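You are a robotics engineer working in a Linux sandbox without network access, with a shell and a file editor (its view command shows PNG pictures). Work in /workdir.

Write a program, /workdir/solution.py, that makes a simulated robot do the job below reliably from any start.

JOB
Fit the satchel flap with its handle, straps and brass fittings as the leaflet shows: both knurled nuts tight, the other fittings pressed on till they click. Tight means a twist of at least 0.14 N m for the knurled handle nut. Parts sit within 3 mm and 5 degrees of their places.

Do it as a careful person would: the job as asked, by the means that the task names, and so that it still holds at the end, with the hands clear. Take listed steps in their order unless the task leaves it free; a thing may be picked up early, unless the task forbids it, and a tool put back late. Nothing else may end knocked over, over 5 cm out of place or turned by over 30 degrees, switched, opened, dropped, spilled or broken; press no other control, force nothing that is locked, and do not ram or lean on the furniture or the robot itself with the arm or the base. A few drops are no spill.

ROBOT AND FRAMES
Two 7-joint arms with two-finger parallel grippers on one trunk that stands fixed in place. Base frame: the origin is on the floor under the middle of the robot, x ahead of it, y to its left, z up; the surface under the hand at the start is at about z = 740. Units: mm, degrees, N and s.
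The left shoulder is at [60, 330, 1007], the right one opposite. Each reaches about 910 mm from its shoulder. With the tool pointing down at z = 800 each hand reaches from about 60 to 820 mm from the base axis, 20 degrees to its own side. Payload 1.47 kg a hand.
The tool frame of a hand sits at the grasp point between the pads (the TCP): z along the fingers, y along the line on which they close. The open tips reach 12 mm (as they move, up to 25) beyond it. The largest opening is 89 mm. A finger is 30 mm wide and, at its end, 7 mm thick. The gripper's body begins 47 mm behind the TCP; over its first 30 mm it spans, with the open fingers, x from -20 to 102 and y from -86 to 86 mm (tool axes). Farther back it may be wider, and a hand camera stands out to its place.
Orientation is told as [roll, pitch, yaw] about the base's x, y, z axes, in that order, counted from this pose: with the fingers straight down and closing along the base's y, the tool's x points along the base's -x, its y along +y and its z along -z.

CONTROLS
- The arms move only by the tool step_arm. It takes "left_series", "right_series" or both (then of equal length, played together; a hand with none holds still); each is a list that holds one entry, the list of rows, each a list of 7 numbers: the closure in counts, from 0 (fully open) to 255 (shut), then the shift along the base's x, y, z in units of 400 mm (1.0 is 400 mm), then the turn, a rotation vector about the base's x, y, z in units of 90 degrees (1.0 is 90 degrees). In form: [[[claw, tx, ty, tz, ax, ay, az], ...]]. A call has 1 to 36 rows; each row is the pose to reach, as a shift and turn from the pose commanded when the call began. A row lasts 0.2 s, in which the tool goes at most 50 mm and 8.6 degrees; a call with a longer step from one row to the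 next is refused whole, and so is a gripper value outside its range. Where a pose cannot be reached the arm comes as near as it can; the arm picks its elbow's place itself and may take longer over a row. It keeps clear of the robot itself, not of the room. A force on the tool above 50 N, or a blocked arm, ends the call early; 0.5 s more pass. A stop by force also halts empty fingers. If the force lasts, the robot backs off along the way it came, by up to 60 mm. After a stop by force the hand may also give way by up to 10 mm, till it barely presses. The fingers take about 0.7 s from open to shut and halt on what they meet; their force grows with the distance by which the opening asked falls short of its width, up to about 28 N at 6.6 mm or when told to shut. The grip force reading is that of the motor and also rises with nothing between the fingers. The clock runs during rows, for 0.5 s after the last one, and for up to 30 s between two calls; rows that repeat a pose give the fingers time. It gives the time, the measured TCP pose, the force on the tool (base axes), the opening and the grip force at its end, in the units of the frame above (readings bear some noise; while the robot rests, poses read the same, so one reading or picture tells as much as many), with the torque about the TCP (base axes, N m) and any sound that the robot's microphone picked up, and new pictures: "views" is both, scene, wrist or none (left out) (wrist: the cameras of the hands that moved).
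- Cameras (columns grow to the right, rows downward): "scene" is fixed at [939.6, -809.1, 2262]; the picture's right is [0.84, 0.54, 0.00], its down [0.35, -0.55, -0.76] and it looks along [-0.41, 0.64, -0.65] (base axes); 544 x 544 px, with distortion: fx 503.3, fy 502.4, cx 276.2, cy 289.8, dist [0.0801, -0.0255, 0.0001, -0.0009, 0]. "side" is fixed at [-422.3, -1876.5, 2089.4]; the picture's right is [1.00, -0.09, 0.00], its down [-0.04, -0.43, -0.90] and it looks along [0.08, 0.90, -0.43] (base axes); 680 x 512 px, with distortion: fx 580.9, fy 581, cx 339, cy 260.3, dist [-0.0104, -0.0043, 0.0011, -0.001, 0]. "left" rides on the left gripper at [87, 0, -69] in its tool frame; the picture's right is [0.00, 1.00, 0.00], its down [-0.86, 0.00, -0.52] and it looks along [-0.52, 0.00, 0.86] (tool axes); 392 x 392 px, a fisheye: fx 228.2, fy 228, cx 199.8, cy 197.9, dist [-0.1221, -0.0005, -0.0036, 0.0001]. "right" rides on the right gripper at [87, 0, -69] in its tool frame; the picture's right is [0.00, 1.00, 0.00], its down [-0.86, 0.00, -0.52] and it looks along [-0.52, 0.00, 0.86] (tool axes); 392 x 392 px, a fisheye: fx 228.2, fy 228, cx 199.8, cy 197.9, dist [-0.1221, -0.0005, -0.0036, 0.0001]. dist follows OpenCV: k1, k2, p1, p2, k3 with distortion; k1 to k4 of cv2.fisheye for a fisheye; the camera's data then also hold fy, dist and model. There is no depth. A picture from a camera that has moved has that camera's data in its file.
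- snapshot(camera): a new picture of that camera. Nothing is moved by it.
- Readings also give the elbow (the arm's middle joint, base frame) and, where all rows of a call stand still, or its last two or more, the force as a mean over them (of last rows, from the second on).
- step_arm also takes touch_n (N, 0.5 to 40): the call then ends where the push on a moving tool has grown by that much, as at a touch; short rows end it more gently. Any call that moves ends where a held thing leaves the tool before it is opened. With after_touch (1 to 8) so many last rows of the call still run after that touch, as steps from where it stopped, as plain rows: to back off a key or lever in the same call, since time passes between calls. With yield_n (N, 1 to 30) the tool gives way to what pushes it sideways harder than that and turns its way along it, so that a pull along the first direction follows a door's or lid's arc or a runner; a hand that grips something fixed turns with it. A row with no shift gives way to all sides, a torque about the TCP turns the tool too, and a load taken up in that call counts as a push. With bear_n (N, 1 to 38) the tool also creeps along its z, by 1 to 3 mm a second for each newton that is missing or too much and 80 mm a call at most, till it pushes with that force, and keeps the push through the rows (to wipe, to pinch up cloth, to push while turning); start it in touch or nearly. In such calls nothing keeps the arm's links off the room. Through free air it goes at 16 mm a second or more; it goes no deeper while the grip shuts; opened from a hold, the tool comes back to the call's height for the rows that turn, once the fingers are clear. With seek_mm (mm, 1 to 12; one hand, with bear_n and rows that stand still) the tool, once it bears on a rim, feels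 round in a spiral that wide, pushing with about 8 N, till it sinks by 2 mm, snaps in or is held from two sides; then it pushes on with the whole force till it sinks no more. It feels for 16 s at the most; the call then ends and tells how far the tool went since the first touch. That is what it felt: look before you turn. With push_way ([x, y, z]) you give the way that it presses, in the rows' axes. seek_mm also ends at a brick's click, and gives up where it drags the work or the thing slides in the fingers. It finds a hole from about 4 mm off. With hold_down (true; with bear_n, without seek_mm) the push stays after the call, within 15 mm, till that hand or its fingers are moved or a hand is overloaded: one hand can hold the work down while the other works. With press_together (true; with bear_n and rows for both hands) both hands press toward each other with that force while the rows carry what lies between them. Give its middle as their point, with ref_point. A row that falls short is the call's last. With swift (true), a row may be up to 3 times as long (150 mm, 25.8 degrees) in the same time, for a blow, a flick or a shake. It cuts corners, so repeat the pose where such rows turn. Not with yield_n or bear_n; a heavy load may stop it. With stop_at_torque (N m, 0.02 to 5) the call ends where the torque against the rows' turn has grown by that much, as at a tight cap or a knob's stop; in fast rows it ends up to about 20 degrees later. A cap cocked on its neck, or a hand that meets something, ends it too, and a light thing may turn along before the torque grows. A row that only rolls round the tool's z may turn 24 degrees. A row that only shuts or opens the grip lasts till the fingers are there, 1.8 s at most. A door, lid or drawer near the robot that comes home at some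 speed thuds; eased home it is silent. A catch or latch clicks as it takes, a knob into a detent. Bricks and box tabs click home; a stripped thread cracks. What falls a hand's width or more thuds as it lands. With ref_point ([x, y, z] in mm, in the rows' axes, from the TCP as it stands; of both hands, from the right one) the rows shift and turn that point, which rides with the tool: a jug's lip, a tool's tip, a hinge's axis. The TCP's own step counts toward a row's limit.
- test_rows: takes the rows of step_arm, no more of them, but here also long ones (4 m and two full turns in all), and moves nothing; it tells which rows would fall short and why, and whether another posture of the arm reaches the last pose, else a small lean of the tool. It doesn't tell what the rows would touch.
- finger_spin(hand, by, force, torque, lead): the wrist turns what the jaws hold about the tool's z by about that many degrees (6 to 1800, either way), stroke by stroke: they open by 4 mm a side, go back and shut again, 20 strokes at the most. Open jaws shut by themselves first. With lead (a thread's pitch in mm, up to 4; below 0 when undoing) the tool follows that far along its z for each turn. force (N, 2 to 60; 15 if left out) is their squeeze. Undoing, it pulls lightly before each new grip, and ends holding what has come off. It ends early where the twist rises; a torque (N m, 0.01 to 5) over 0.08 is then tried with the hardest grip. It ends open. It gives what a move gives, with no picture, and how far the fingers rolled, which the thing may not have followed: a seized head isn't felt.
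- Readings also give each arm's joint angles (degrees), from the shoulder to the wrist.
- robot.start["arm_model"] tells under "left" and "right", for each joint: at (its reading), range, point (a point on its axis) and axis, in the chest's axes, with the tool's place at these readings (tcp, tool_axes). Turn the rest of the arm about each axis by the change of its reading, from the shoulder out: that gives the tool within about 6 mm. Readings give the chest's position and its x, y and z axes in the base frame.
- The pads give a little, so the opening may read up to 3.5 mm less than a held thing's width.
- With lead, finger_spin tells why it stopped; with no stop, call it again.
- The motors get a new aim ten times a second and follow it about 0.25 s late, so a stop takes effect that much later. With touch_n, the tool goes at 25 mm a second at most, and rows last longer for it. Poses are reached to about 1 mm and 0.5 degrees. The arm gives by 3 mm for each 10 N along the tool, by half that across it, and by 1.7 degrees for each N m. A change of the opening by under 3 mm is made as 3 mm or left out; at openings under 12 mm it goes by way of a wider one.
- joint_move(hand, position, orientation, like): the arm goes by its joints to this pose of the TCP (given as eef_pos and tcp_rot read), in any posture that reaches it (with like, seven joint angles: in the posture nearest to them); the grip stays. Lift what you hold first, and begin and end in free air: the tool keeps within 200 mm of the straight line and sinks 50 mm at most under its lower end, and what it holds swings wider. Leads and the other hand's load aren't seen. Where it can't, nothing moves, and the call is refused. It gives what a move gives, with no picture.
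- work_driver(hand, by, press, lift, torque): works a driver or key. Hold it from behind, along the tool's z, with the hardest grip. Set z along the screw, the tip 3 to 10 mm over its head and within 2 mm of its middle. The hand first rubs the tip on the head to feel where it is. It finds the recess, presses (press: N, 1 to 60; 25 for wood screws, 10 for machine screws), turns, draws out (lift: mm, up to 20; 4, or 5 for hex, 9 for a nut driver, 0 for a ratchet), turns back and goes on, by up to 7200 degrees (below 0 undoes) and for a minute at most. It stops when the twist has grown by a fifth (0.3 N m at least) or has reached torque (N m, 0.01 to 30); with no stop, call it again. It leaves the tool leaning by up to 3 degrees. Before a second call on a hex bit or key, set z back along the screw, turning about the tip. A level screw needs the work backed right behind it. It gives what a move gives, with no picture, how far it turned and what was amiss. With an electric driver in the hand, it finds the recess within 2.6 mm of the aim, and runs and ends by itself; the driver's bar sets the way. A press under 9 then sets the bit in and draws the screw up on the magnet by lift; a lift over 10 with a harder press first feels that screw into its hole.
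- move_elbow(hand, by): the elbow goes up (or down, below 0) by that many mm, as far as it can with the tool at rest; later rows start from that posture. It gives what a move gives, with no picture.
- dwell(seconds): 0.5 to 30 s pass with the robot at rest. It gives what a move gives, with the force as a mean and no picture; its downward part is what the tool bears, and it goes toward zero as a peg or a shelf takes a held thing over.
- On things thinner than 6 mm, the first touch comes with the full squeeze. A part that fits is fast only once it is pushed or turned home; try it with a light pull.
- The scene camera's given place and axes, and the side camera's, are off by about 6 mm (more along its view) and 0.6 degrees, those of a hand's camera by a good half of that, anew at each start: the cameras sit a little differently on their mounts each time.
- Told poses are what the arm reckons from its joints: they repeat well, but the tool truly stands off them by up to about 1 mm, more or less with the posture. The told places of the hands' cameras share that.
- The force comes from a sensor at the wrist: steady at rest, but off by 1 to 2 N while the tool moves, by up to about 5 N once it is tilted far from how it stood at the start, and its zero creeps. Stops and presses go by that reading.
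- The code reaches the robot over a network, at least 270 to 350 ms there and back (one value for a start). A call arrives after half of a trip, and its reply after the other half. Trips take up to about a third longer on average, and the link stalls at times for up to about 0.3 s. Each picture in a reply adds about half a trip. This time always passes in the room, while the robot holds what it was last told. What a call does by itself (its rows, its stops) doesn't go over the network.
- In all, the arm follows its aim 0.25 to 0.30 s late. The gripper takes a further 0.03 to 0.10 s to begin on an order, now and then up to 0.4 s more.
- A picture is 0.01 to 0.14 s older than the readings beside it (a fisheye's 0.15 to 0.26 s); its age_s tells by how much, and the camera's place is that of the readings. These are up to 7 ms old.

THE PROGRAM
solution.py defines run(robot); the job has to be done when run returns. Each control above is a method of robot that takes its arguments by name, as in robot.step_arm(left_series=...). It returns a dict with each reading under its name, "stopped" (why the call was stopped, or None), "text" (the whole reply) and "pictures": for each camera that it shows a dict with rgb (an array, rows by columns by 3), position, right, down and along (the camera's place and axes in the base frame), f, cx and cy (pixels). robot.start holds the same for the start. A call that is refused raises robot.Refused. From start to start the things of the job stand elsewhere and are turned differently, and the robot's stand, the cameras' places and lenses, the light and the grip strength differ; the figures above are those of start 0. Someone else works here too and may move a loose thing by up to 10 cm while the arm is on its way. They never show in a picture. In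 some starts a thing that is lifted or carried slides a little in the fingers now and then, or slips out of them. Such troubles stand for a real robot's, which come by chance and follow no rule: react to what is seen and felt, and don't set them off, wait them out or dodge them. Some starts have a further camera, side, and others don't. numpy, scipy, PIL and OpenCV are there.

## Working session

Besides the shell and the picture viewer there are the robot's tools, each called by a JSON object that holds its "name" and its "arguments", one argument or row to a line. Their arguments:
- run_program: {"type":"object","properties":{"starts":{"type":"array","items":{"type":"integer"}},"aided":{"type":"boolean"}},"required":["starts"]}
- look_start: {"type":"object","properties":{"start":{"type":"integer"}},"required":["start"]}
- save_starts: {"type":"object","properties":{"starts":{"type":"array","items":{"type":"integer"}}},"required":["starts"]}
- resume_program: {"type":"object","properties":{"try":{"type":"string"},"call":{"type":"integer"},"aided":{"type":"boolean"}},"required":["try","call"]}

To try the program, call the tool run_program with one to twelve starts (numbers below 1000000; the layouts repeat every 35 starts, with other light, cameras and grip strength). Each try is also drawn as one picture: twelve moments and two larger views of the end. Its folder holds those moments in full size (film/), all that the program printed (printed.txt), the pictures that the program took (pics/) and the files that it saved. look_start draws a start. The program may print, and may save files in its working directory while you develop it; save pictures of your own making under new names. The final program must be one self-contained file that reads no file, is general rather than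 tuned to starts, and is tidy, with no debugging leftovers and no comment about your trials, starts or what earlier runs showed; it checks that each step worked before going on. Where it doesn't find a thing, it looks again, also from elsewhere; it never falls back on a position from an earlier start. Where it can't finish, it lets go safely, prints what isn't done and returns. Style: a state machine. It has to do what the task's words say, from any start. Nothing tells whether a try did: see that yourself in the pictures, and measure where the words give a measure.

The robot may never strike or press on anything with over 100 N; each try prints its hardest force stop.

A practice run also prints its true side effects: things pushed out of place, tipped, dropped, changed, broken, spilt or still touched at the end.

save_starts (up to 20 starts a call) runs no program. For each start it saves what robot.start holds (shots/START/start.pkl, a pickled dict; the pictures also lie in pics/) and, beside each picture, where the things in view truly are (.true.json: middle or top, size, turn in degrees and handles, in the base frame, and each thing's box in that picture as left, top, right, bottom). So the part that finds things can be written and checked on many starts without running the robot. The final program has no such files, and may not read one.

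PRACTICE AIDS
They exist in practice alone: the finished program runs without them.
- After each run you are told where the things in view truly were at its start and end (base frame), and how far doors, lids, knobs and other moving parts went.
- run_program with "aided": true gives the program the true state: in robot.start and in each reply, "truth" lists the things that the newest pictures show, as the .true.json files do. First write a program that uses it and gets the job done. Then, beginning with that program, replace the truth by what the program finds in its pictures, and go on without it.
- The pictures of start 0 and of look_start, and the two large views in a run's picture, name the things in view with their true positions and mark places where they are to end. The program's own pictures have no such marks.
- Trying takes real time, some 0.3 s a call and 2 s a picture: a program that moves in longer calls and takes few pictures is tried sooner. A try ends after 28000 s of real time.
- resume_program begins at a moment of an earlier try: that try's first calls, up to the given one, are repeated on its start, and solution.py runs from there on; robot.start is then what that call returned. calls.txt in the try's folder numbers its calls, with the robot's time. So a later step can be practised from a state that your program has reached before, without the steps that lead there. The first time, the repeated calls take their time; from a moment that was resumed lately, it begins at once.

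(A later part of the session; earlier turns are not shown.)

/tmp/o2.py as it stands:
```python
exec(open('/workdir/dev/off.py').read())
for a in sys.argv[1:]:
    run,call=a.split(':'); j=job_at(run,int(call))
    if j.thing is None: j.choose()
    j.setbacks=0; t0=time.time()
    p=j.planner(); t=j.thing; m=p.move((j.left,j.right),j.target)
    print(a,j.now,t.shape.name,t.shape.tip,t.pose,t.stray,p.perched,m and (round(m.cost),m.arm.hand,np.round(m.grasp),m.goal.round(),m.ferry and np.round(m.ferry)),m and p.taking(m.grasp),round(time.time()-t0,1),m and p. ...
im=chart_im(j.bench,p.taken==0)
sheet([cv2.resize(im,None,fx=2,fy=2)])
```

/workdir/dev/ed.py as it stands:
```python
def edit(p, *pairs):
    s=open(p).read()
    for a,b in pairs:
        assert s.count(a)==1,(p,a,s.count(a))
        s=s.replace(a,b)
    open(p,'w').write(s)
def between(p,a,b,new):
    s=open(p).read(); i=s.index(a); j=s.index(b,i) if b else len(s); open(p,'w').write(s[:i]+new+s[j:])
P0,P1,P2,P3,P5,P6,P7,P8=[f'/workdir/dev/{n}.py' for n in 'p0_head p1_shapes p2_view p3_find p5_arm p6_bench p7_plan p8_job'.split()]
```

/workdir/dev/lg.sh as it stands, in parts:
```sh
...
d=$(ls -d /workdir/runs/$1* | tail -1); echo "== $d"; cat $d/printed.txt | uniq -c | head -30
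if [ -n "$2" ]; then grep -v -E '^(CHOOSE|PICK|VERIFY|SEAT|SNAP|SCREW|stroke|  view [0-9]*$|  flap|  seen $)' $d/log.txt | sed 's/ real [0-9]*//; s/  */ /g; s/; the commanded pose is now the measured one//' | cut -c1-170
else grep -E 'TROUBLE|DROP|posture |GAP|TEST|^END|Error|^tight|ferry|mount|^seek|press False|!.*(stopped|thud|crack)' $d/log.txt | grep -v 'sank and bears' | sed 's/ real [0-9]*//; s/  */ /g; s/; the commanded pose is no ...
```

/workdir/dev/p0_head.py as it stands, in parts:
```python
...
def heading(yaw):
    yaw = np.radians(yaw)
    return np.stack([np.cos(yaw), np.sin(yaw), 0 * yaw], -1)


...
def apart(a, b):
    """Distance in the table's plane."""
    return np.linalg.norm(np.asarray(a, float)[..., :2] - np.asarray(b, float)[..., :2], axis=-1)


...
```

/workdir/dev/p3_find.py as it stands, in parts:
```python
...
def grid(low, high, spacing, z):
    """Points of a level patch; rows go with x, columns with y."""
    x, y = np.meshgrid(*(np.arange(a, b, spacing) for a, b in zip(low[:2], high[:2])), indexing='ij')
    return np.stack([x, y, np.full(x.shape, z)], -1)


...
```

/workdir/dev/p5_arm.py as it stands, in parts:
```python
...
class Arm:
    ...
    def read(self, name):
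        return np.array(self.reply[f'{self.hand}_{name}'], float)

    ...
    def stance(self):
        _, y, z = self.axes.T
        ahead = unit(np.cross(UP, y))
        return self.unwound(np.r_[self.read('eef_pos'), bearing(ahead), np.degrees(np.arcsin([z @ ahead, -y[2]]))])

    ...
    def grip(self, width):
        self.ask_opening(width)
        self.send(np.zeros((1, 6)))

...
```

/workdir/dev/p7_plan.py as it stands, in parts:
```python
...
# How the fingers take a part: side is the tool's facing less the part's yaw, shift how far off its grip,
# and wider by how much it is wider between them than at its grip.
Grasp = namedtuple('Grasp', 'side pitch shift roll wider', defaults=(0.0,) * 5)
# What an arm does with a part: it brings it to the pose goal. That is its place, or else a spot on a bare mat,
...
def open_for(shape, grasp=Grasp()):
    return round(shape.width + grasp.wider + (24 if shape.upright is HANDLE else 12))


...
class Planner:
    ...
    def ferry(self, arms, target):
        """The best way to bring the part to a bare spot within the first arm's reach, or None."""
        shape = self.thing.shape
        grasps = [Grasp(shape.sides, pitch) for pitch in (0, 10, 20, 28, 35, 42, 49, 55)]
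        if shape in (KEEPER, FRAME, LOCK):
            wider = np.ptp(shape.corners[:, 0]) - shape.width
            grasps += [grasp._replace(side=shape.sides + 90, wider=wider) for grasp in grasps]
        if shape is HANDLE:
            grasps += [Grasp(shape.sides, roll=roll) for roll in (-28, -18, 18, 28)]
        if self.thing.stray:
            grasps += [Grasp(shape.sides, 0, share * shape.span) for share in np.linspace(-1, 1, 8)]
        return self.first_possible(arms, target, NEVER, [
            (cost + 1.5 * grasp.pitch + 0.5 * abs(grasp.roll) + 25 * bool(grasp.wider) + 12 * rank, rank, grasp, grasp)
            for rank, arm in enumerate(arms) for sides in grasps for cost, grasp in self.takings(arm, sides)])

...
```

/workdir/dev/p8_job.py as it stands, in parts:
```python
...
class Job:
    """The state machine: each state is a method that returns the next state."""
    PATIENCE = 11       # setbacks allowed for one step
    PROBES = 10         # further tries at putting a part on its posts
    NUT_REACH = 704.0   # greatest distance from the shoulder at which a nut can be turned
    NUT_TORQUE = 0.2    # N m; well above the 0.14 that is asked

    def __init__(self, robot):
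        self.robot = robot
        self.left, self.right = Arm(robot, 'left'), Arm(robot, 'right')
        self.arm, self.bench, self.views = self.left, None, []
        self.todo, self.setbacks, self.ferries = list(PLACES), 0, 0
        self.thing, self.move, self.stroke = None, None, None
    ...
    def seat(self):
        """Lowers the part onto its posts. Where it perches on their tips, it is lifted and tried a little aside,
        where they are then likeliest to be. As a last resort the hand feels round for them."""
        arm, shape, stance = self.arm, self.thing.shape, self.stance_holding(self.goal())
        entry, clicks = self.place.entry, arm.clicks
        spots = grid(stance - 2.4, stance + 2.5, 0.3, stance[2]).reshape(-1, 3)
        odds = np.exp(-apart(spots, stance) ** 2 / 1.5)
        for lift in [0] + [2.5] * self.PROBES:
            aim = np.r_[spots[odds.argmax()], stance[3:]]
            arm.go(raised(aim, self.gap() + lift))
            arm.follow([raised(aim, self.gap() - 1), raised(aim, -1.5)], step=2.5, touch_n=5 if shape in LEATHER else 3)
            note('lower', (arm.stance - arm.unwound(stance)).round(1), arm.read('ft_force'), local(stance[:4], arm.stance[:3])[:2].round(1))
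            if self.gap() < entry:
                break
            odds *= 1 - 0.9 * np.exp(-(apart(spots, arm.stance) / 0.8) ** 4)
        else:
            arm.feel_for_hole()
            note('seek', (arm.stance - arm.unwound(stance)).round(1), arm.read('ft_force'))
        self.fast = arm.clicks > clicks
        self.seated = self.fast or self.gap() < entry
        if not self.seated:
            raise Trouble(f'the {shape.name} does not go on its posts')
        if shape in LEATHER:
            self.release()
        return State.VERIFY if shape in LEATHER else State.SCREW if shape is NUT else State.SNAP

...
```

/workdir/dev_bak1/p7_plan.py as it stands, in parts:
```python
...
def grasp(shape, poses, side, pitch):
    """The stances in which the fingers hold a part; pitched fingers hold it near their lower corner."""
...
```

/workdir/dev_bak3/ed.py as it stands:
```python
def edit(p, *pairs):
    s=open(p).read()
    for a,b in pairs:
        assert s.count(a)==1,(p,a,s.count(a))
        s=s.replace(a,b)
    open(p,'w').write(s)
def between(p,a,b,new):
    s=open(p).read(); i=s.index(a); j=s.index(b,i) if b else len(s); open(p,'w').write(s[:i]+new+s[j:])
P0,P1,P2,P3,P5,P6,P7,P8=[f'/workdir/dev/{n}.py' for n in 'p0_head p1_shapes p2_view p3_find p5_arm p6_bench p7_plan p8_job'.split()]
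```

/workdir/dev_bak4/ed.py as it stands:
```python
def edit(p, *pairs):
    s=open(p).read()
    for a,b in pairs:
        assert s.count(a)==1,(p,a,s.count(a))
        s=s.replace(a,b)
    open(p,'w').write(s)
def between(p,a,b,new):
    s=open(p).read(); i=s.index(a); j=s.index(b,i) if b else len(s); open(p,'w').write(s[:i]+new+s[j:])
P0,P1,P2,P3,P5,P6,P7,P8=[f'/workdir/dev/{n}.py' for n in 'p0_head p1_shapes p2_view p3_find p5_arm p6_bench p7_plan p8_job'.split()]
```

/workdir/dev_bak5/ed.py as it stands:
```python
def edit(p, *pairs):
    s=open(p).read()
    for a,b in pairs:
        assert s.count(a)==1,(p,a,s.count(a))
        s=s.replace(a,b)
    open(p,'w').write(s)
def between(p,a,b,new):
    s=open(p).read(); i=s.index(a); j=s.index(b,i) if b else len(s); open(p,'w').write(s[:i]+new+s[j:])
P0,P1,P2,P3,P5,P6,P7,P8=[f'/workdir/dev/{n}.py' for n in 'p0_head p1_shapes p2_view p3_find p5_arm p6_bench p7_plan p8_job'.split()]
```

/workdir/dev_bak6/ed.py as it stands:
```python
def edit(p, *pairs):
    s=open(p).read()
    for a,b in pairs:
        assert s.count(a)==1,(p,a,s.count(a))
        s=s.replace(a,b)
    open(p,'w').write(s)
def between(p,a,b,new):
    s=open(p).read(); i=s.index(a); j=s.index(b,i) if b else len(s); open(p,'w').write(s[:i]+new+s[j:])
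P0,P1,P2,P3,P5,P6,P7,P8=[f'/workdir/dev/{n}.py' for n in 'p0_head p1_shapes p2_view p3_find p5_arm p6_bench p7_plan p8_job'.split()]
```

View /tmp/a.png

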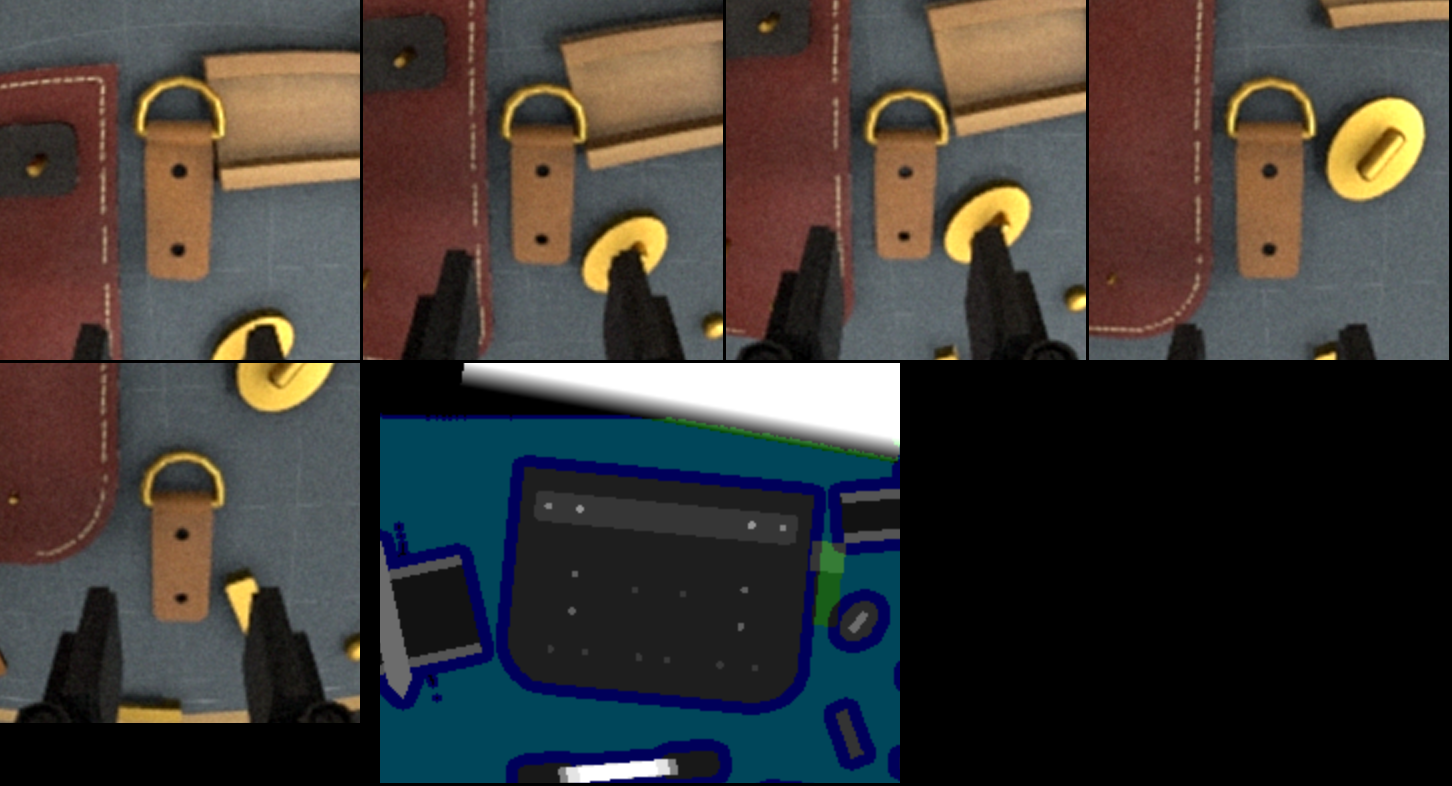

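```bash
cd /workdir; F='s/ real [0-9]*//; s/  */ /g; s/Trouble//'; for s in 42 43 52; do echo == $s; grep -E "TROUBLE|move|grip|view [0-9]* true|^DRAG|^PICK|postur" runs/046_start$s/log.txt | grep -B4 -A3 -E "did not close|does not stay" | sed "$F" | cut -c1-130; done; for a in 42:534 52:588 45:451 47:464; do echo == $a; grep -B4 -A14 "^SEAT call ${a#*:} " runs/046_start${a%:*}/log.txt | grep -E "held|^lower|^seek|true" | sed "$F" | awk '/^lower/{gsub(/[\[\]]/," "); printf "(%s,%s z%s) ", $(NF-1),$NF,$4; next} {print}'; done
```

```text
== 42
 view 18 true [-1. 1.3] z 740.0 740.0 yaw -80.0 -80.0 tilt 0
 move 2 left 0.0 0.0 0.0 0.0 0.0 [519. 391. 749. 91.] [744.5 216.1 740. 279.9] J [ 8. 54. 2.]
PICK call 47 t 157 ring tab
 grip 0.0 [-0.1 -0.1 -0.4 0.2 0.2 0.4]
 TROUBLE ('the fingers did not close on the ring tab')
 view 19 true [ 25.5 -77.1] z 740.0 740.0 yaw -74.0 -80.1 tilt 0
 view 20 true [-0.8 -0.3] z 740.0 740.0 yaw -74.0 -74.1 tilt 0
 move 45 left 0.0 10.0 0.0 0.0 0.0 ferry10 tip0 [744. 257. 740. 280.] [770.8 139. 740. 286.2] J [ 8. 60. 6.]
--
 view 23 true [-0.8 -1.5] z 737.0 740.0 yaw 25.0 25.2 tilt 9
 view 24 true [21.1 9.3] z 737.0 747.0 yaw 25.0 -154.9 tilt 9
 view 25 true [-2.3 -1.9] z 737.0 747.0 yaw 25.0 25.3 tilt 9
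 view 26 true [ 0.3 -0.7] z 737.0 740.0 yaw 25.0 25.3 tilt 9
 TROUBLE ('the ring tab does not stay where it is seen')
 view 27 true [20.9 9. ] z 737.0 747.0 yaw 25.0 -155.0 tilt 9
 view 28 true [-1.2 -1.8] z 737.0 747.0 yaw 25.0 25.2 tilt 9
 view 29 true [ 1.1 -0.1] z 737.0 740.0 yaw 25.0 25.4 tilt 9
== 43
 view 24 true [-1.2 0.3] z 740.0 740.0 yaw -18.0 -18.3 tilt 0
 move 27 left 0.0 0.0 -21.0 0.0 0.0 ferry0 tip0 [619. -37. 740. 280.] [681. -77.4 740. 341.9] J [34. 62. -1.]
PICK call 69 t 206 ring tab
 grip 0.0 [-0.4 -0.1 5.6 -0. 0.2 0.2]
 TROUBLE ('the fingers did not close on the ring tab')
 view 25 true [-1. 0.4] z 740.0 740.0 yaw -18.0 -18.1 tilt 0
 move 29 right 0.0 0.0 0.0 0.0 0.0 ferry0 tip0 [619. -23. 740. 80.] [681.1 -76.9 740. 341.3] J [ 1. 4. 15.]
 view 27 true [-1.1 -0.1] z 740.0 740.0 yaw -18.0 -18.7 tilt 0
--
 view 66 true [-0.6 -0.1] z 740.0 740.0 yaw 123.0 0.0 tilt 0
 move 5 left 330.0 0.0 0.0 0.0 0.0 [652. 147. 749. 371.] [562.2 49.4 740. 0. ] J [24. 29. 6.]
PICK call 457 t 1023 rivet cap
 grip 0.0 [ 0. -0.1 -0.3 0.1 0.2 0.3]
 TROUBLE ('the fingers did not close on the rivet cap')
 move 5 left 330.0 0.0 0.0 0.0 0.0 [652. 147. 749. 371.] [643.1 41.8 740. 0. ] J [22. 3. 8.]
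 view 68 true [-1.1 0.2] z 740.0 740.0 yaw 98.0 0.0 tilt 0
 view 69 true [-1.1 0.2] z 740.0 740.0 yaw 98.0 0.0 tilt 0
== 52
 view 74 true [-0.5 -1. ] z 740.0 740.0 yaw -159.0 0.0 tilt 0
 move 19 left 315.0 15.0 0.0 0.0 0.0 [660. 296. 749. 403.] [ 587.8 -165.9 740. 0. ] J [41. 46. 4.]
PICK call 480 t 1101 rivet cap
 grip 0.0 [ 0.2 -0.2 0.2 0.2 0. 0.3]
 TROUBLE ('the fingers did not close on the rivet cap')
 view 76 true [-1.1 -0. ] z 740.0 740.0 yaw -166.0 0.0 tilt 0
 move 13 right 30.0 0.0 0.0 0.0 0.0 ferry0 tip0 [ 515. -171. 740. 320.] [ 599.2 -236.1 740. 0. ] J [-4. 25. 16.]
PICK call 491 t 1128 rivet cap
== 42:534
 view 81 true [-0.3 0.1] z 754.0 754.2 yaw 90.0 89.6 tilt 0
held strap keeper [-0.88 -0.16 0. 0. ] 0.51
(-0.2,0.5 z3.9) (0.4,-0.6 z4.4) (-0.5,0. z3.9) (0.6,-0.2 z4.5) (-0.1,-0.3 z3.9) (1.3,1.3 z4.4) (-1.2,-1.4 z4.2) (-1.2,0.4 z4.) (0.7,1.2 z5.6) (-0.,-1.4 z5.6) (1.1,0.4 z5.7) seek [-4.5 11.4 2.3 0. 0.5 -0.1] [ 1.3 -3.4 0.6]
== 52:588
 view 92 true [ 0.5 -0.6] z 752.0 754.2 yaw 88.0 88.1 tilt 0
held strap keeper [0.66 0.1 0. 0. ] 0.55
(0.3,-0.3 z5.3) (-0.9,0.8 z6.1) (-0.1,-0.4 z5.7) (0.9,0.8 z3.) (-0.4,0.8 z5.9) (-0.8,-0.1 z6.3) (0.8,0.2 z3.) (0.4,-1. z3.) (-0.5,-1.2 z2.8) (-0.2,1.2 z5.2) (1.4,-0.1 z6.2) seek [-1.8 -6. 3. -0.6 0.3 -0. ] [2.3 0.8 0.2]
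== 45:451
held oval turn lock [-0.06 -0.06 0. 0. ] 0.51
(-0.4,0.2 z3.5) (0.6,-0. z4.5) (-0.9,0.3 z3.7) (0.1,-1.5 z4.4) (-0.6,0. z3.4) (0.5,0.2 z4.5) (0.5,1.8 z4.4) (-0.5,-0.7 z4.) (-0.,1.3 z4.4) (0.6,-0.3 z4.3) (0.9,1. z4.5) seek [-7.6 1.8 1.2 -1.4 0.5 0.2] [ 2. -2.1 1.2]
== 47:464
held oval turn lock [-0.44 -0.34 0. 0. ] 0.53
(0.,-0.3 z4.1) (0.3,1.1 z4.2) (-1.,-0.1 z3.5) (1.1,0.9 z4.2) (1.3,-0.5 z4.4) (-0.6,1.3 z4.2) (0.5,-0.9 z4.2) (-1.1,-0.7 z2.5) (0.1,0.1 z4.2) (-0.6,-1.9 z4.3) (-0.5,-0.5 z4.1) seek [-1.7 2.2 0.8 0.4 0.4 -0. ] [ 0.4 -3.1 -0.3]
```

```bash
cd /workdir; python3 - <<'E'
exec(open('/workdir/dev/ed.py').read())
edit(P7,('''# and wider by how much it is wider between them than at its grip.
Grasp = namedtuple('Grasp', 'side pitch shift roll wider', defaults=(0.0,) * 5)''','''# wider by how much it is wider between them than at its grip, and snug by how much less they open than usual.
Grasp = namedtuple('Grasp', 'side pitch shift roll wider snug', defaults=(0.0,) * 6)'''),
("round(shape.width + grasp.wider + (24","round(shape.width + grasp.wider - grasp.snug + (24"),
('''            grasps += [Grasp(shape.sides, 0, share * shape.span) for share in np.linspace(-1, 1, 8)]
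''','''            grasps += [Grasp(shape.sides, 0, share * shape.span, snug=snug)
                       for share in np.linspace(-1, 1, 9) for snug in (0, 7)]
'''),
("            (cost + 1.5 * grasp.pitch + 0.5 * abs(grasp.roll) + 25 * bool(grasp.wider) + 12 * rank, rank, grasp, grasp)\n",
 "            (cost + 1.5 * (grasp.pitch + grasp.snug) + 0.5 * abs(grasp.roll) + 25 * bool(grasp.wider) + 12 * rank,\n             rank, grasp, grasp)\n"))
edit(P8,("PATIENCE = 11 ","PATIENCE = 15 "),
('''    NUT_REACH = 704.0''','''    OVERSIGHT = 0.45    # by how much the camera sees the posts too far ahead of a held part
    NUT_REACH = 704.0'''),
("odds = np.exp(-apart(spots, stance) ** 2 / 1.5)","odds = np.exp(-apart(spots, stance[:3] - self.OVERSIGHT * heading(stance[3])) ** 2 / 1.2)"),
("grid(stance - 2.4, stance + 2.5, 0.3, stance[2])","grid(stance - 3, stance + 3, 0.2, stance[2])"),
("/ 0.8) ** 4)","/ 0.7) ** 4)"))
E
python3 /tmp/o2.py 046_start51:48 046_start51:56 046_start51:149 046_start43:69 036_start16:167 039_start14:158 039_start14:88 | sed 's/  */ /g'
```

```text
046_start51:48 pick ring tab 0 [716.54 114.96 740. -3.64] True True (45, 'left', array([ 0., 0., -10., 0., 0., 0.]), array([668., 16., 740., 300.]), array([ 0., 0., -10., 0., 0., 0.])) [693.09 116.46 769.43 -3.64 0. 0. ] 0.5 False
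046_start51:56 drag ring tab 0 [717.15 115.46 740. -4.69] True True (52, 'left', array([ 0., 0., -16., 0., 0., 0.]), array([668., 16., 740., 300.]), array([ 0., 0., -16., 0., 0., 0.])) [688.5 117.81 770.03 -4.69 0. 0. ] 0.5 [[704.19 116.52 768.67 -4.69 0. 0. ]
 [686.25 117.99 768.67 -4.69 0. 0. ]]
046_start51:149 pick ring tab 0 [624.97 125.42 740. 356.55] True True (52, 'left', array([ 0., 0., -10., 0., 0., 0.]), array([640., 2., 740., 320.]), array([ 0., 0., -10., 0., 0., 0.])) [601.51 126.83 770.03 356.55 0. 0. ] 0.4 False
046_start43:69 pick ring tab 0 [681.04 -77.41 740. 341.92] True True (22, 'left', array([ 0., 0., -21., 0., 0., 7.]), array([633., -65., 740., 340.]), array([ 0., 0., -21., 0., 0., 7.])) [648.72 -66.86 765.17 341.92 0. 0. ] 0.5 False
036_start16:167 pick ring tab 0 [731.45 117.18 740. -8.82] True True (62, 'left', array([ 0., 0., -21., 0., 0., 0.]), array([648., 26., 740., 0.]), array([ 0., 0., -21., 0., 0., 0.])) [697.85 122.4 770.03 -8.82 0. 0. ] 0.4 [[718.6 119.18 768.67 -8.82 0. 0. ]
 [688.96 123.78 768.67 -8.82 0. 0. ]]
039_start14:158 pick ring tab 0 [670.26 80.05 740. 19.01] True True (49, 'left', array([0., 0., 0., 0., 0., 0.]), array([576., 55., 740., 0.]), array([0., 0., 0., 0., 0., 0.])) [657.97 75.82 770.03 19.01 0. 0. ] 0.5 [[657.97 75.82 768.67 19.01 0. 0. ]
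 [650.08 59.64 768.67 19.01 0. 0. ]]
039_start14:88 pick ring tab 0 [706.26 127.69 747. -86.21] True True (52, 'left', array([ 0., 0., 10., 0., 0., 7.]), array([576., 55., 740., 0.]), array([ 0., 0., 10., 0., 0., 7.])) [706.1 130.19 774.03 -86.21 0. 0. ] 0.5 [[705.4 140.66 768.67 -86.21 0. 0. ]
 [688.36 134.87 768.67 -86.21 0. 0. ]]
```

```bash
cd /workdir; ls dev; wc -l dev/p[0-9]_*.py; cat dev/mk.sh; cat dev/p0_head.py dev/p1_shapes.py
```

```text
base.py
cal5.pkl
calib0.py
cam.py
col.py
crop.py
dv.py
e1.py
e10.py
e11.py
e12.py
e2.py
e3.py
e4.py
e5.py
e6.py
e7.py
e8.py
e9.py
ed.py
kin.py
lay.py
lg.sh
lr.py
mk.sh
mkr.sh
mont.py
off.py
old
p0_head.py
p1_shapes.py
p2_view.py
p3_find.py
p5_arm.py
p6_bench.py
p7_plan.py
p8_job.py
pr.sh
prep.py
pv.py
s1.py
s2.py
seats.py
stats.py
sv.py
t1.py
t4.py
v1.py
v2.py
v3.py
x1.py
x2.py
x_drag.py
x_lib.py
x_nut.py
x_one.py
x_stress.py
xlib.py
z_dev.py
  109 dev/p0_head.py
  215 dev/p1_shapes.py
  127 dev/p2_view.py
  218 dev/p3_find.py
  215 dev/p5_arm.py
  182 dev/p6_bench.py
  287 dev/p7_plan.py
  519 dev/p8_job.py
 1872 total
#!/bin/bash
# mk.sh [run call [experiment file]]
cd /workdir; cat dev/p[0-9]_*.py dev/z_dev.py > solution.py
[ -n "$1" ] && echo "RESUME = ('$1', $2)" >> solution.py
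[ -n "$3" ] && cat $3 >> solution.py
python3 -m py_compile solution.py && rm -rf __pycache__
"""Fits the satchel flap with its handle, straps and brass fittings, in the leaflet's order.

Lengths are in mm and angles in degrees. A pose is (x, y, z, yaw) of a part's underside middle.
A stance is (x, y, z, facing, pitch, roll) of a tool: its camera stands out toward facing, pitch
leans the fingers that way, about the line on which they close, and roll leans them to the left of it.
"""
import copy
import enum
import functools
import itertools
import re
from collections import namedtuple

import cv2
import numpy as np
from scipy.ndimage import maximum_filter1d, median_filter
from scipy.optimize import least_squares
from scipy.spatial import ConvexHull
from scipy.spatial.transform import Rotation

UP = np.array([0.0, 0.0, 1.0])
TABLE = 740.0
NEVER = 1e6     # the cost of what cannot be done
CAMERA_IN_TOOL = np.array([86.8, 0.0, -69.5])


class Trouble(Exception):
    """A step did not go as it was meant to."""


def unit(v):
    v = np.asarray(v, float)
    return v / (np.linalg.norm(v, axis=-1, keepdims=True) + 1e-12)


def wrap(angle, period=360.0):
    return (angle + period / 2) % period - period / 2


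def heading(yaw):
    yaw = np.radians(yaw)
    return np.stack([np.cos(yaw), np.sin(yaw), 0 * yaw], -1)


def bearing(v):
    return np.degrees(np.arctan2(v[..., 1], v[..., 0]))


def apart(a, b):
    """Distance in the table's plane."""
    return np.linalg.norm(np.asarray(a, float)[..., :2] - np.asarray(b, float)[..., :2], axis=-1)


def turn(rotvec):
    return Rotation.from_rotvec(rotvec, degrees=True).as_matrix()


def rotvec_of(matrix):
    return Rotation.from_matrix(matrix).as_rotvec(degrees=True)


def carry(poses, points):
    """Points of a part's own frame in the base frame, for one pose or an array of poses."""
    poses, points = np.asarray(poses, float), np.asarray(points, float)
    poses = poses.reshape(poses.shape[:-1] + (1,) * (points.ndim - 1) + (4,))
    c, s = np.cos(np.radians(poses[..., 3])), np.sin(np.radians(poses[..., 3]))
    x, y, z = points[..., 0], points[..., 1], points[..., 2]
    return np.stack([poses[..., 0] + c * x - s * y, poses[..., 1] + s * x + c * y, poses[..., 2] + z], -1)


def local(pose, points):
    """Points of the base frame in a part's own frame."""
    pose = np.asarray(pose, float)
    offset, way = np.asarray(points, float) - pose[..., :3], heading(pose[..., 3])
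    return np.stack([(offset * way).sum(-1), (offset * np.cross(UP, way)).sum(-1), offset[..., 2]], -1)


def compose(pose, inner):
    return np.append(carry(pose, inner[:3]), pose[3] + inner[3])


def relative(pose, outer):
    return np.append(local(pose[:4], outer[:3]), outer[3] - pose[3])


def tool_axes(stances):
    """The tool's x, y and z axes, as columns."""
    stances = np.asarray(stances, float)
    ahead, pitch, roll = heading(stances[..., 3]), np.radians(stances[..., 4:5]), np.radians(stances[..., 5:6])
    up = UP * np.cos(roll) + np.cross(ahead, UP) * np.sin(roll)
    x, z = ahead * np.cos(pitch) + up * np.sin(pitch), ahead * np.sin(pitch) - up * np.cos(pitch)
    return np.stack([x, np.cross(z, x), z], -1)


def stance_for(point, in_tool, *angles):
    """The stances that bring a point of the tool to points of the room."""
    stances = np.stack(np.broadcast_arrays(*np.moveaxis(point, -1, 0)[:3], *angles), -1).astype(float)
    stances[..., :3] -= tool_axes(stances) @ in_tool
    return stances


def drawn_back(stances, by):
    stances = np.array(stances, float)
    stances[..., :3] -= by * tool_axes(stances)[..., 2]
    return stances


def raised(stance, by):
    return stance + np.asarray(by)[..., None] * (np.arange(np.shape(stance)[-1]) == 2)


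# ---------------------------------------------------------------- the things of the job

def oval(a, b, x=0.0, y=0.0):
    t = np.linspace(0, 2 * np.pi, 48, endpoint=False)
    return np.stack([x + a * np.cos(t), y + b * np.sin(t)], 1)


def slab(x0, x1, half, radii=0.5):
    """Outline of a rectangle with rounded corners, anticlockwise from its +x, +y corner."""
    corners = zip((x1, x0, x0, x1), (half, half, -half, -half), np.broadcast_to(radii, 4))
    points = []
    for k, (x, y, r) in enumerate(corners):
        t = np.radians(np.linspace(0, 90, 13) + 90 * k)
        centre = np.array([x - r * (1 if k in (0, 3) else -1), y - r * np.sign(y)])
        points.append(centre + r * np.stack([np.cos(t), np.sin(t)], 1))
    return np.vstack(points)


def level(outline, z=0.0):
    return np.column_stack([outline, np.full(len(outline), z)])


def along_outline(outline, spacing):
    """Evenly spread points of a closed outline, with their tangents."""
    ring = np.vstack([outline, outline[:1]])
    length = np.r_[0, np.cumsum(np.linalg.norm(np.diff(ring, axis=0), axis=1))]
    at = np.linspace(0, length[-1], max(12, int(length[-1] / spacing)), endpoint=False)

    def point(s):
        s = s % length[-1]
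        return np.stack([np.interp(s, length, ring[:, 0]), np.interp(s, length, ring[:, 1]), 0 * s], 1)
    return point(at), unit(point(at + 0.3) - point(at - 0.3))


def probes_across(outline, low, high, spacing, gap):
    """Pairs of points on either side of a prism's outline: on its top, beside its top, beside its foot."""
    points, tangents = along_outline(outline, spacing)
    out = np.cross(tangents, UP) * gap
    return np.stack([points - out + high * UP, points + out + high * UP, points + out + low * UP], 1)


def strip_probes(outline):
    """Probes all round a long strip, the denser at its ends."""
    probes = probes_across(outline, 0, 4, 3, 4)
    return [probes[::4], probes[np.abs(probes[:, 1, 0] - probes[:, 0, 0]) > 6]]


def arch_probes():
    """Probes on the handle's feet, and on either side of its arch."""
    x = np.linspace(-44, 44, 9)
    middle = np.column_stack([x, 0 * x, np.interp(np.abs(x), (22, 45), (44, 28))])
    return ([probes_across(foot, 0, 4, 12, 4) for foot in HANDLE_FEET]
            + [middle[:, None] + np.outer((3, 11.5, 11.5), (0, side, 0)) for side in (-1, 1)])


class Shape:
    """A kind of thing. Its prisms (outline, low, high) and marks (outline, height) give the edges
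    that are looked for, its bulk (outline, high) what else stands in the way, its probes where its
    colour ends, its lumps (convex bodies) its silhouette, and sure the score from which a match counts.
    Each of its sockets is a blind hole's middle followed by points round it.
    It looks the same again after a turn by period; 0 stands for round. The fingertips take it at
    the pose grip, where it is width wide, or if need be up to span farther along."""

    def __init__(self, name, colour, prisms, marks=(), bulk=(), probes=(), lumps=(), sockets=(), dome=None, period=360,
                 grain=2.0, hollow=0.0, sure=0.3, grip=(0, 0, 0, 0), width=0.0, span=10.0, upright=None, tip=0):
        self.name, self.colour, self.lumps, self.sockets, self.dome = name, colour, lumps, sockets, dome
        self.period, self.grain, self.hollow, self.sure = period, grain, hollow, sure
        self.grip, self.width, self.span = np.array(grip, float), width, span
        self.upright, self.tip = upright or self, tip
        self.sides = np.arange(0, 360, 180 if period else 15.0)
        self.bulk = [(outline, high) for outline, _, high in prisms] + list(bulk)
        self.corners = np.vstack([outline for outline, _ in self.bulk])
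        self.height = max(high for _, high in self.bulk)
        self.radius = np.linalg.norm(self.corners, axis=1).max()
        spacing = np.clip(self.radius / 25, 1, 3)
        self.rims = [(*along_outline(outline, spacing), low, high) for outline, low, high in prisms]
        self.marks = [(*along_outline(outline, 0.8), z) for outline, z in marks]
        self.probes = np.vstack(probes or [probes_across(*prism, 4 * spacing, 1.5 * grain - 0.5) for prism in prisms])

    def edges(self, eye):
        """Points and tangents of the edges seen from eye, all in the thing's own frame."""
        points, tangents = [], []
        for p, t, low, high in self.rims:
            facing = (np.cross(t, UP) * unit(eye - p)).sum(1)
            top, foot = facing > (-0.1 if self.dome else -1), facing > 0.15
            points += [p[top] + high * UP, p[foot] + low * UP]
            tangents += [t[top], t[foot]]
        for p, t, z in self.marks:
            points.append(p + z * UP)
            tangents.append(t)
        if self.dome:
            radius, base, rise = self.dome
            size = np.array([radius, radius, rise])
            sight = unit((eye - base * UP) / size)
            side = unit(np.cross(sight, UP + 1e-3))
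            t = np.linspace(0.15, np.pi - 0.15, 16)[:, None]
            back = np.cross(side, sight)
            points.append(base * UP + size * (side * np.cos(t) + back * np.sin(t)))
            tangents.append(unit(size * (back * np.cos(t) - side * np.sin(t))))
        return np.vstack(points), np.vstack(tangents)

    def covers(self, pose, points, margin=0.0):
        """Whether the points lie within the box around the thing, seen from above."""
        inner = local(pose, np.asarray(points)[..., :3])[..., :2]
        return ((inner > self.corners.min(0) - margin) & (inner < self.corners.max(0) + margin)).all(-1)


def lump(*layers):
    return np.vstack([level(outline, z) for outline, *heights in layers for z in heights])


def socket(x):
    return level(np.vstack([(x, 0), oval(4.3, 4.3, x)[::6]]))


def tipped(upright, tip, **traits):
    """A part that has tipped about its x: by 90, so that its top points to +y, or by 180."""
    lumps = [points @ turn((tip, 0, 0)) for points in upright.lumps]
    solid = np.vstack(lumps)
    origin = np.r_[(solid.min(0) + solid.max(0))[:2] / 2, solid[:, 2].min()]
    outline = (solid - origin)[ConvexHull(solid[:, :2]).vertices, :2]
    return Shape(upright.name, upright.colour, [(outline, 0, np.ptp(solid[:, 2]))],
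                 lumps=[points - origin for points in lumps], upright=upright, tip=tip,
                 sockets=[points @ turn((tip, 0, 0)) - origin for points in upright.sockets], **traits)


def rack(start, end, half):
    """A shallow tray with a rail at either end, across which strips lie."""
    rails = [(slab(x, x + 8, half), 0, RACK_HEIGHT) for x in (start, end - 8)]
    return Shape('rack', 'wood', rails, bulk=[(slab(start, end, half), 3)])


def holes(places, z):
    return [(oval(2.9, 2.9, x), z) for x in places]


def pegs(places, high):
    return [(oval(2.5, 2.5, side * x, y), high) for x, y in places for side in (-1, 1)]


def on_leaflet(across, up):
    """Points of a leaflet's leaning face, from the middle of its foot; its x leads away from the reader."""
    across, up = np.broadcast_arrays(across, up)
    return np.stack([up * np.cos(np.radians(LEAFLET_SLOPE)), across, up * np.sin(np.radians(LEAFLET_SLOPE))], -1)


def leaflet_probes():
    across, up, half = np.linspace(-195, 195, 14), np.linspace(40, 220, 8), LEAFLET_SIZE[0] / 2
    pairs = [(on_leaflet(across, 6.0), on_leaflet(across, 0.0) - (7, 0, 0))]
    pairs += [(on_leaflet(side * (half - 5), up), on_leaflet(side * (half + 7), up)) for side in (-1, 1)]
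    return [np.stack([inner, outer, outer], 1) for inner, outer in pairs]


LEAFLET_SIZE, LEAFLET_SLOPE = (420, 304), 60
LEAFLET = Shape('leaflet', 'white', [], bulk=[(slab(0, 240, 210), 265)], probes=leaflet_probes(), grain=6, hollow=20)
FLAP = Shape('satchel flap', 'red', [(slab(-145, 145, 105, (1, 1, 41, 41)), 0, 5)],
             bulk=pegs([(86, 70)], 25) + pegs([(118, 70)], 22) + pegs([(85, 5), (85, -32)], 16)
             + pegs([(67.5, -72), (102.5, -72), (14, -72), (24, -5)], 9.5),
             grain=8, sure=0.24, grip=(0, -5, 5.8, 90), width=52)
STITCHES, STITCH_HEIGHT = along_outline(slab(-140, 140, 100, (0.5, 0.5, 36, 36)), 4), 5.8
BAR = Shape('handle bar', 'dark', [(slab(-131, 131, 14, 6), 0, 4)], holes((-118, -86, 86, 118), 4),
            probes=strip_probes(slab(-131, 131, 14, 6)), period=180, grain=3, sure=0.22, grip=(0, 0, 0.5, 0), width=28, span=90)
STRAP = Shape('pointed strap', 'tan', [(np.array([[78, 11], [-61, 11], [-78, 0], [-61, -11], [78, -11.0]]), 0, 4)],
              holes((27, 64), 4), grain=3, sure=0.28, grip=(12, 0, 0.5, 0), width=22, span=54)
TAB = Shape('ring tab', 'tan', [(slab(-41, 22, 12, (0.5, 4, 4, 0.5)), 0, 4)], holes((-29, 3), 4),
            bulk=[(slab(14, 41, 16), 9)], grain=3, sure=0.28, grip=(-13, 0, 0.5, 0), width=24, span=21)
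HANDLE_FEET = (slab(45, 100, 12, 8), slab(-100, -45, 12, 8))
HANDLE = Shape('rolled handle', 'tan', [(foot, 0, 4) for foot in HANDLE_FEET], holes((-86, 86), 4), probes=arch_probes(),
               bulk=[(slab(-58, 58, 7), 22), (slab(-50, 50, 7), 38), (slab(-38, 38, 7), 51)],
               period=180, grain=3, hollow=45, sure=0.28, grip=(0, 0, 34, 0), width=14)
NUT = Shape('knurled handle nut', 'brass', [(oval(9.3, 9.3), 0, 16)], holes((0,), 16),
            lumps=[lump((oval(9.3, 9.3), 0, 16))], period=0, hollow=6, sure=0.36, grip=(0, 0, 4, 0), width=18.6)
CAP = Shape('rivet cap', 'brass', [(oval(7, 7), 0, 6)], bulk=[(oval(5, 5), 9.5)], dome=(7, 6, 3.5),
            lumps=[lump(*((oval(r, r), z) for r, z in ((6.6, 0), (7.1, 7), (6.2, 8.3), (4.2, 9.2), (1, 9.7))))],
            sockets=[socket(0)], period=0, sure=0.3, grip=(0, 0, 1.5, 0), width=14)
KEEPER = Shape('strap keeper', 'brass', [(slab(-23, 23, 6, 1.5), 0, 8.5)],
               lumps=[lump((slab(x0, x1, 6), z, 8.5)) for x0, x1, z in ((-23, -12, 0), (-23, 23, 4.7), (12, 23, 0))],
               sockets=[socket(-17.5), socket(17.5)], period=180, sure=0.31, grip=(0, 0, 4.6, 0), width=12, span=24)
FRAME = Shape('name card frame', 'card', [(slab(-32, 32, 19, 3), 0, 8)], [(slab(-26, 26, 13), 8)],
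              probes=[probes_across(slab(-26, 26, 13), 8, 8, 5, 3)],
              period=180, sure=0.35, grip=(0, 0, 2, 0), width=38, span=30)
LOCK = Shape('oval turn lock', 'brass', [(oval(22, 15), 0, 7)], bulk=[(slab(-11, 11, 3), 18)],
             period=180, sure=0.34, grip=(0, 0, 2, 0), width=30)
ARCH = np.array([[-61, -19], [-47, -19], [-39, -2], [-20, 11], [20, 11], [39, -2], [47, -19], [61, -19],
                 [51, 6], [24, 25], [-24, 25], [-51, 6.0]])
TIPPED = (tipped(NUT, 90, period=180, grip=(0, 0, 3, 90), width=18.6),
          tipped(CAP, 90, grip=(0, -1.5, 1.5, 90), width=14),
          tipped(CAP, 180, period=0, grip=(0, 0, 2, 0), width=14),
          tipped(KEEPER, 90, grip=(0, 0, 1.5, 90), width=46),
          tipped(KEEPER, 180, period=180, grip=(0, 0, 1.5, 90), width=46),
          Shape(HANDLE.name, 'tan', [(ARCH, 8, 8)], bulk=[(slab(-100, 100, 4) - (0, 23), 24), (ARCH, 18)],
                grain=3, hollow=20, sure=0.28, grip=(0, 18, 2, 0), width=14, upright=HANDLE, tip=90))
LARGEST_FIRST = (BAR, HANDLE, STRAP, TAB, FRAME, LOCK, KEEPER, NUT, CAP)


def postures(shape):
    """The ways in which a part may lie."""
    return [shape.upright] + [other for other in TIPPED if other.upright is shape.upright]


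LEATHER, RACKED, RACK_HEIGHT = (BAR, TAB, HANDLE, STRAP), (BAR, TAB, STRAP), 14
RACKS = {rack(-49, 49, 85): (BAR, STRAP), rack(-26, 22, 50): (TAB,)}

# The leaflet's steps: a part, its pose on the flap, and the gap below which it has gone onto its posts.
Place = namedtuple('Place', 'shape pose entry')
PLACES = ([Place(BAR, (0, 70, 5, 0), 13), Place(TAB, (115, 70, 9, 0), 9.5), Place(TAB, (-115, 70, 9, 180), 9.5),
           Place(HANDLE, (0, 70, 13, 0), 8)]
          + [Place(NUT, (x, 70, 17, 0), 7.5) for x in (86, -86)]
          + [Place(STRAP, (x, -59, 5, 90), 7) for x in (85, -85)]
          + [Place(CAP, (x, 70, 13, 0), 5.5) for x in (118, -118)]
          + [Place(CAP, (x, y, 9, 0), 5.5) for x in (85, -85) for y in (5, -32)]
          + [Place(KEEPER, (x, -72, 5, 0), 2.5) for x in (85, -85)]
          + [Place(FRAME, (0, -5, 5, 0), 2.5), Place(LOCK, (0, -72, 5, 0), 2.5)])
```

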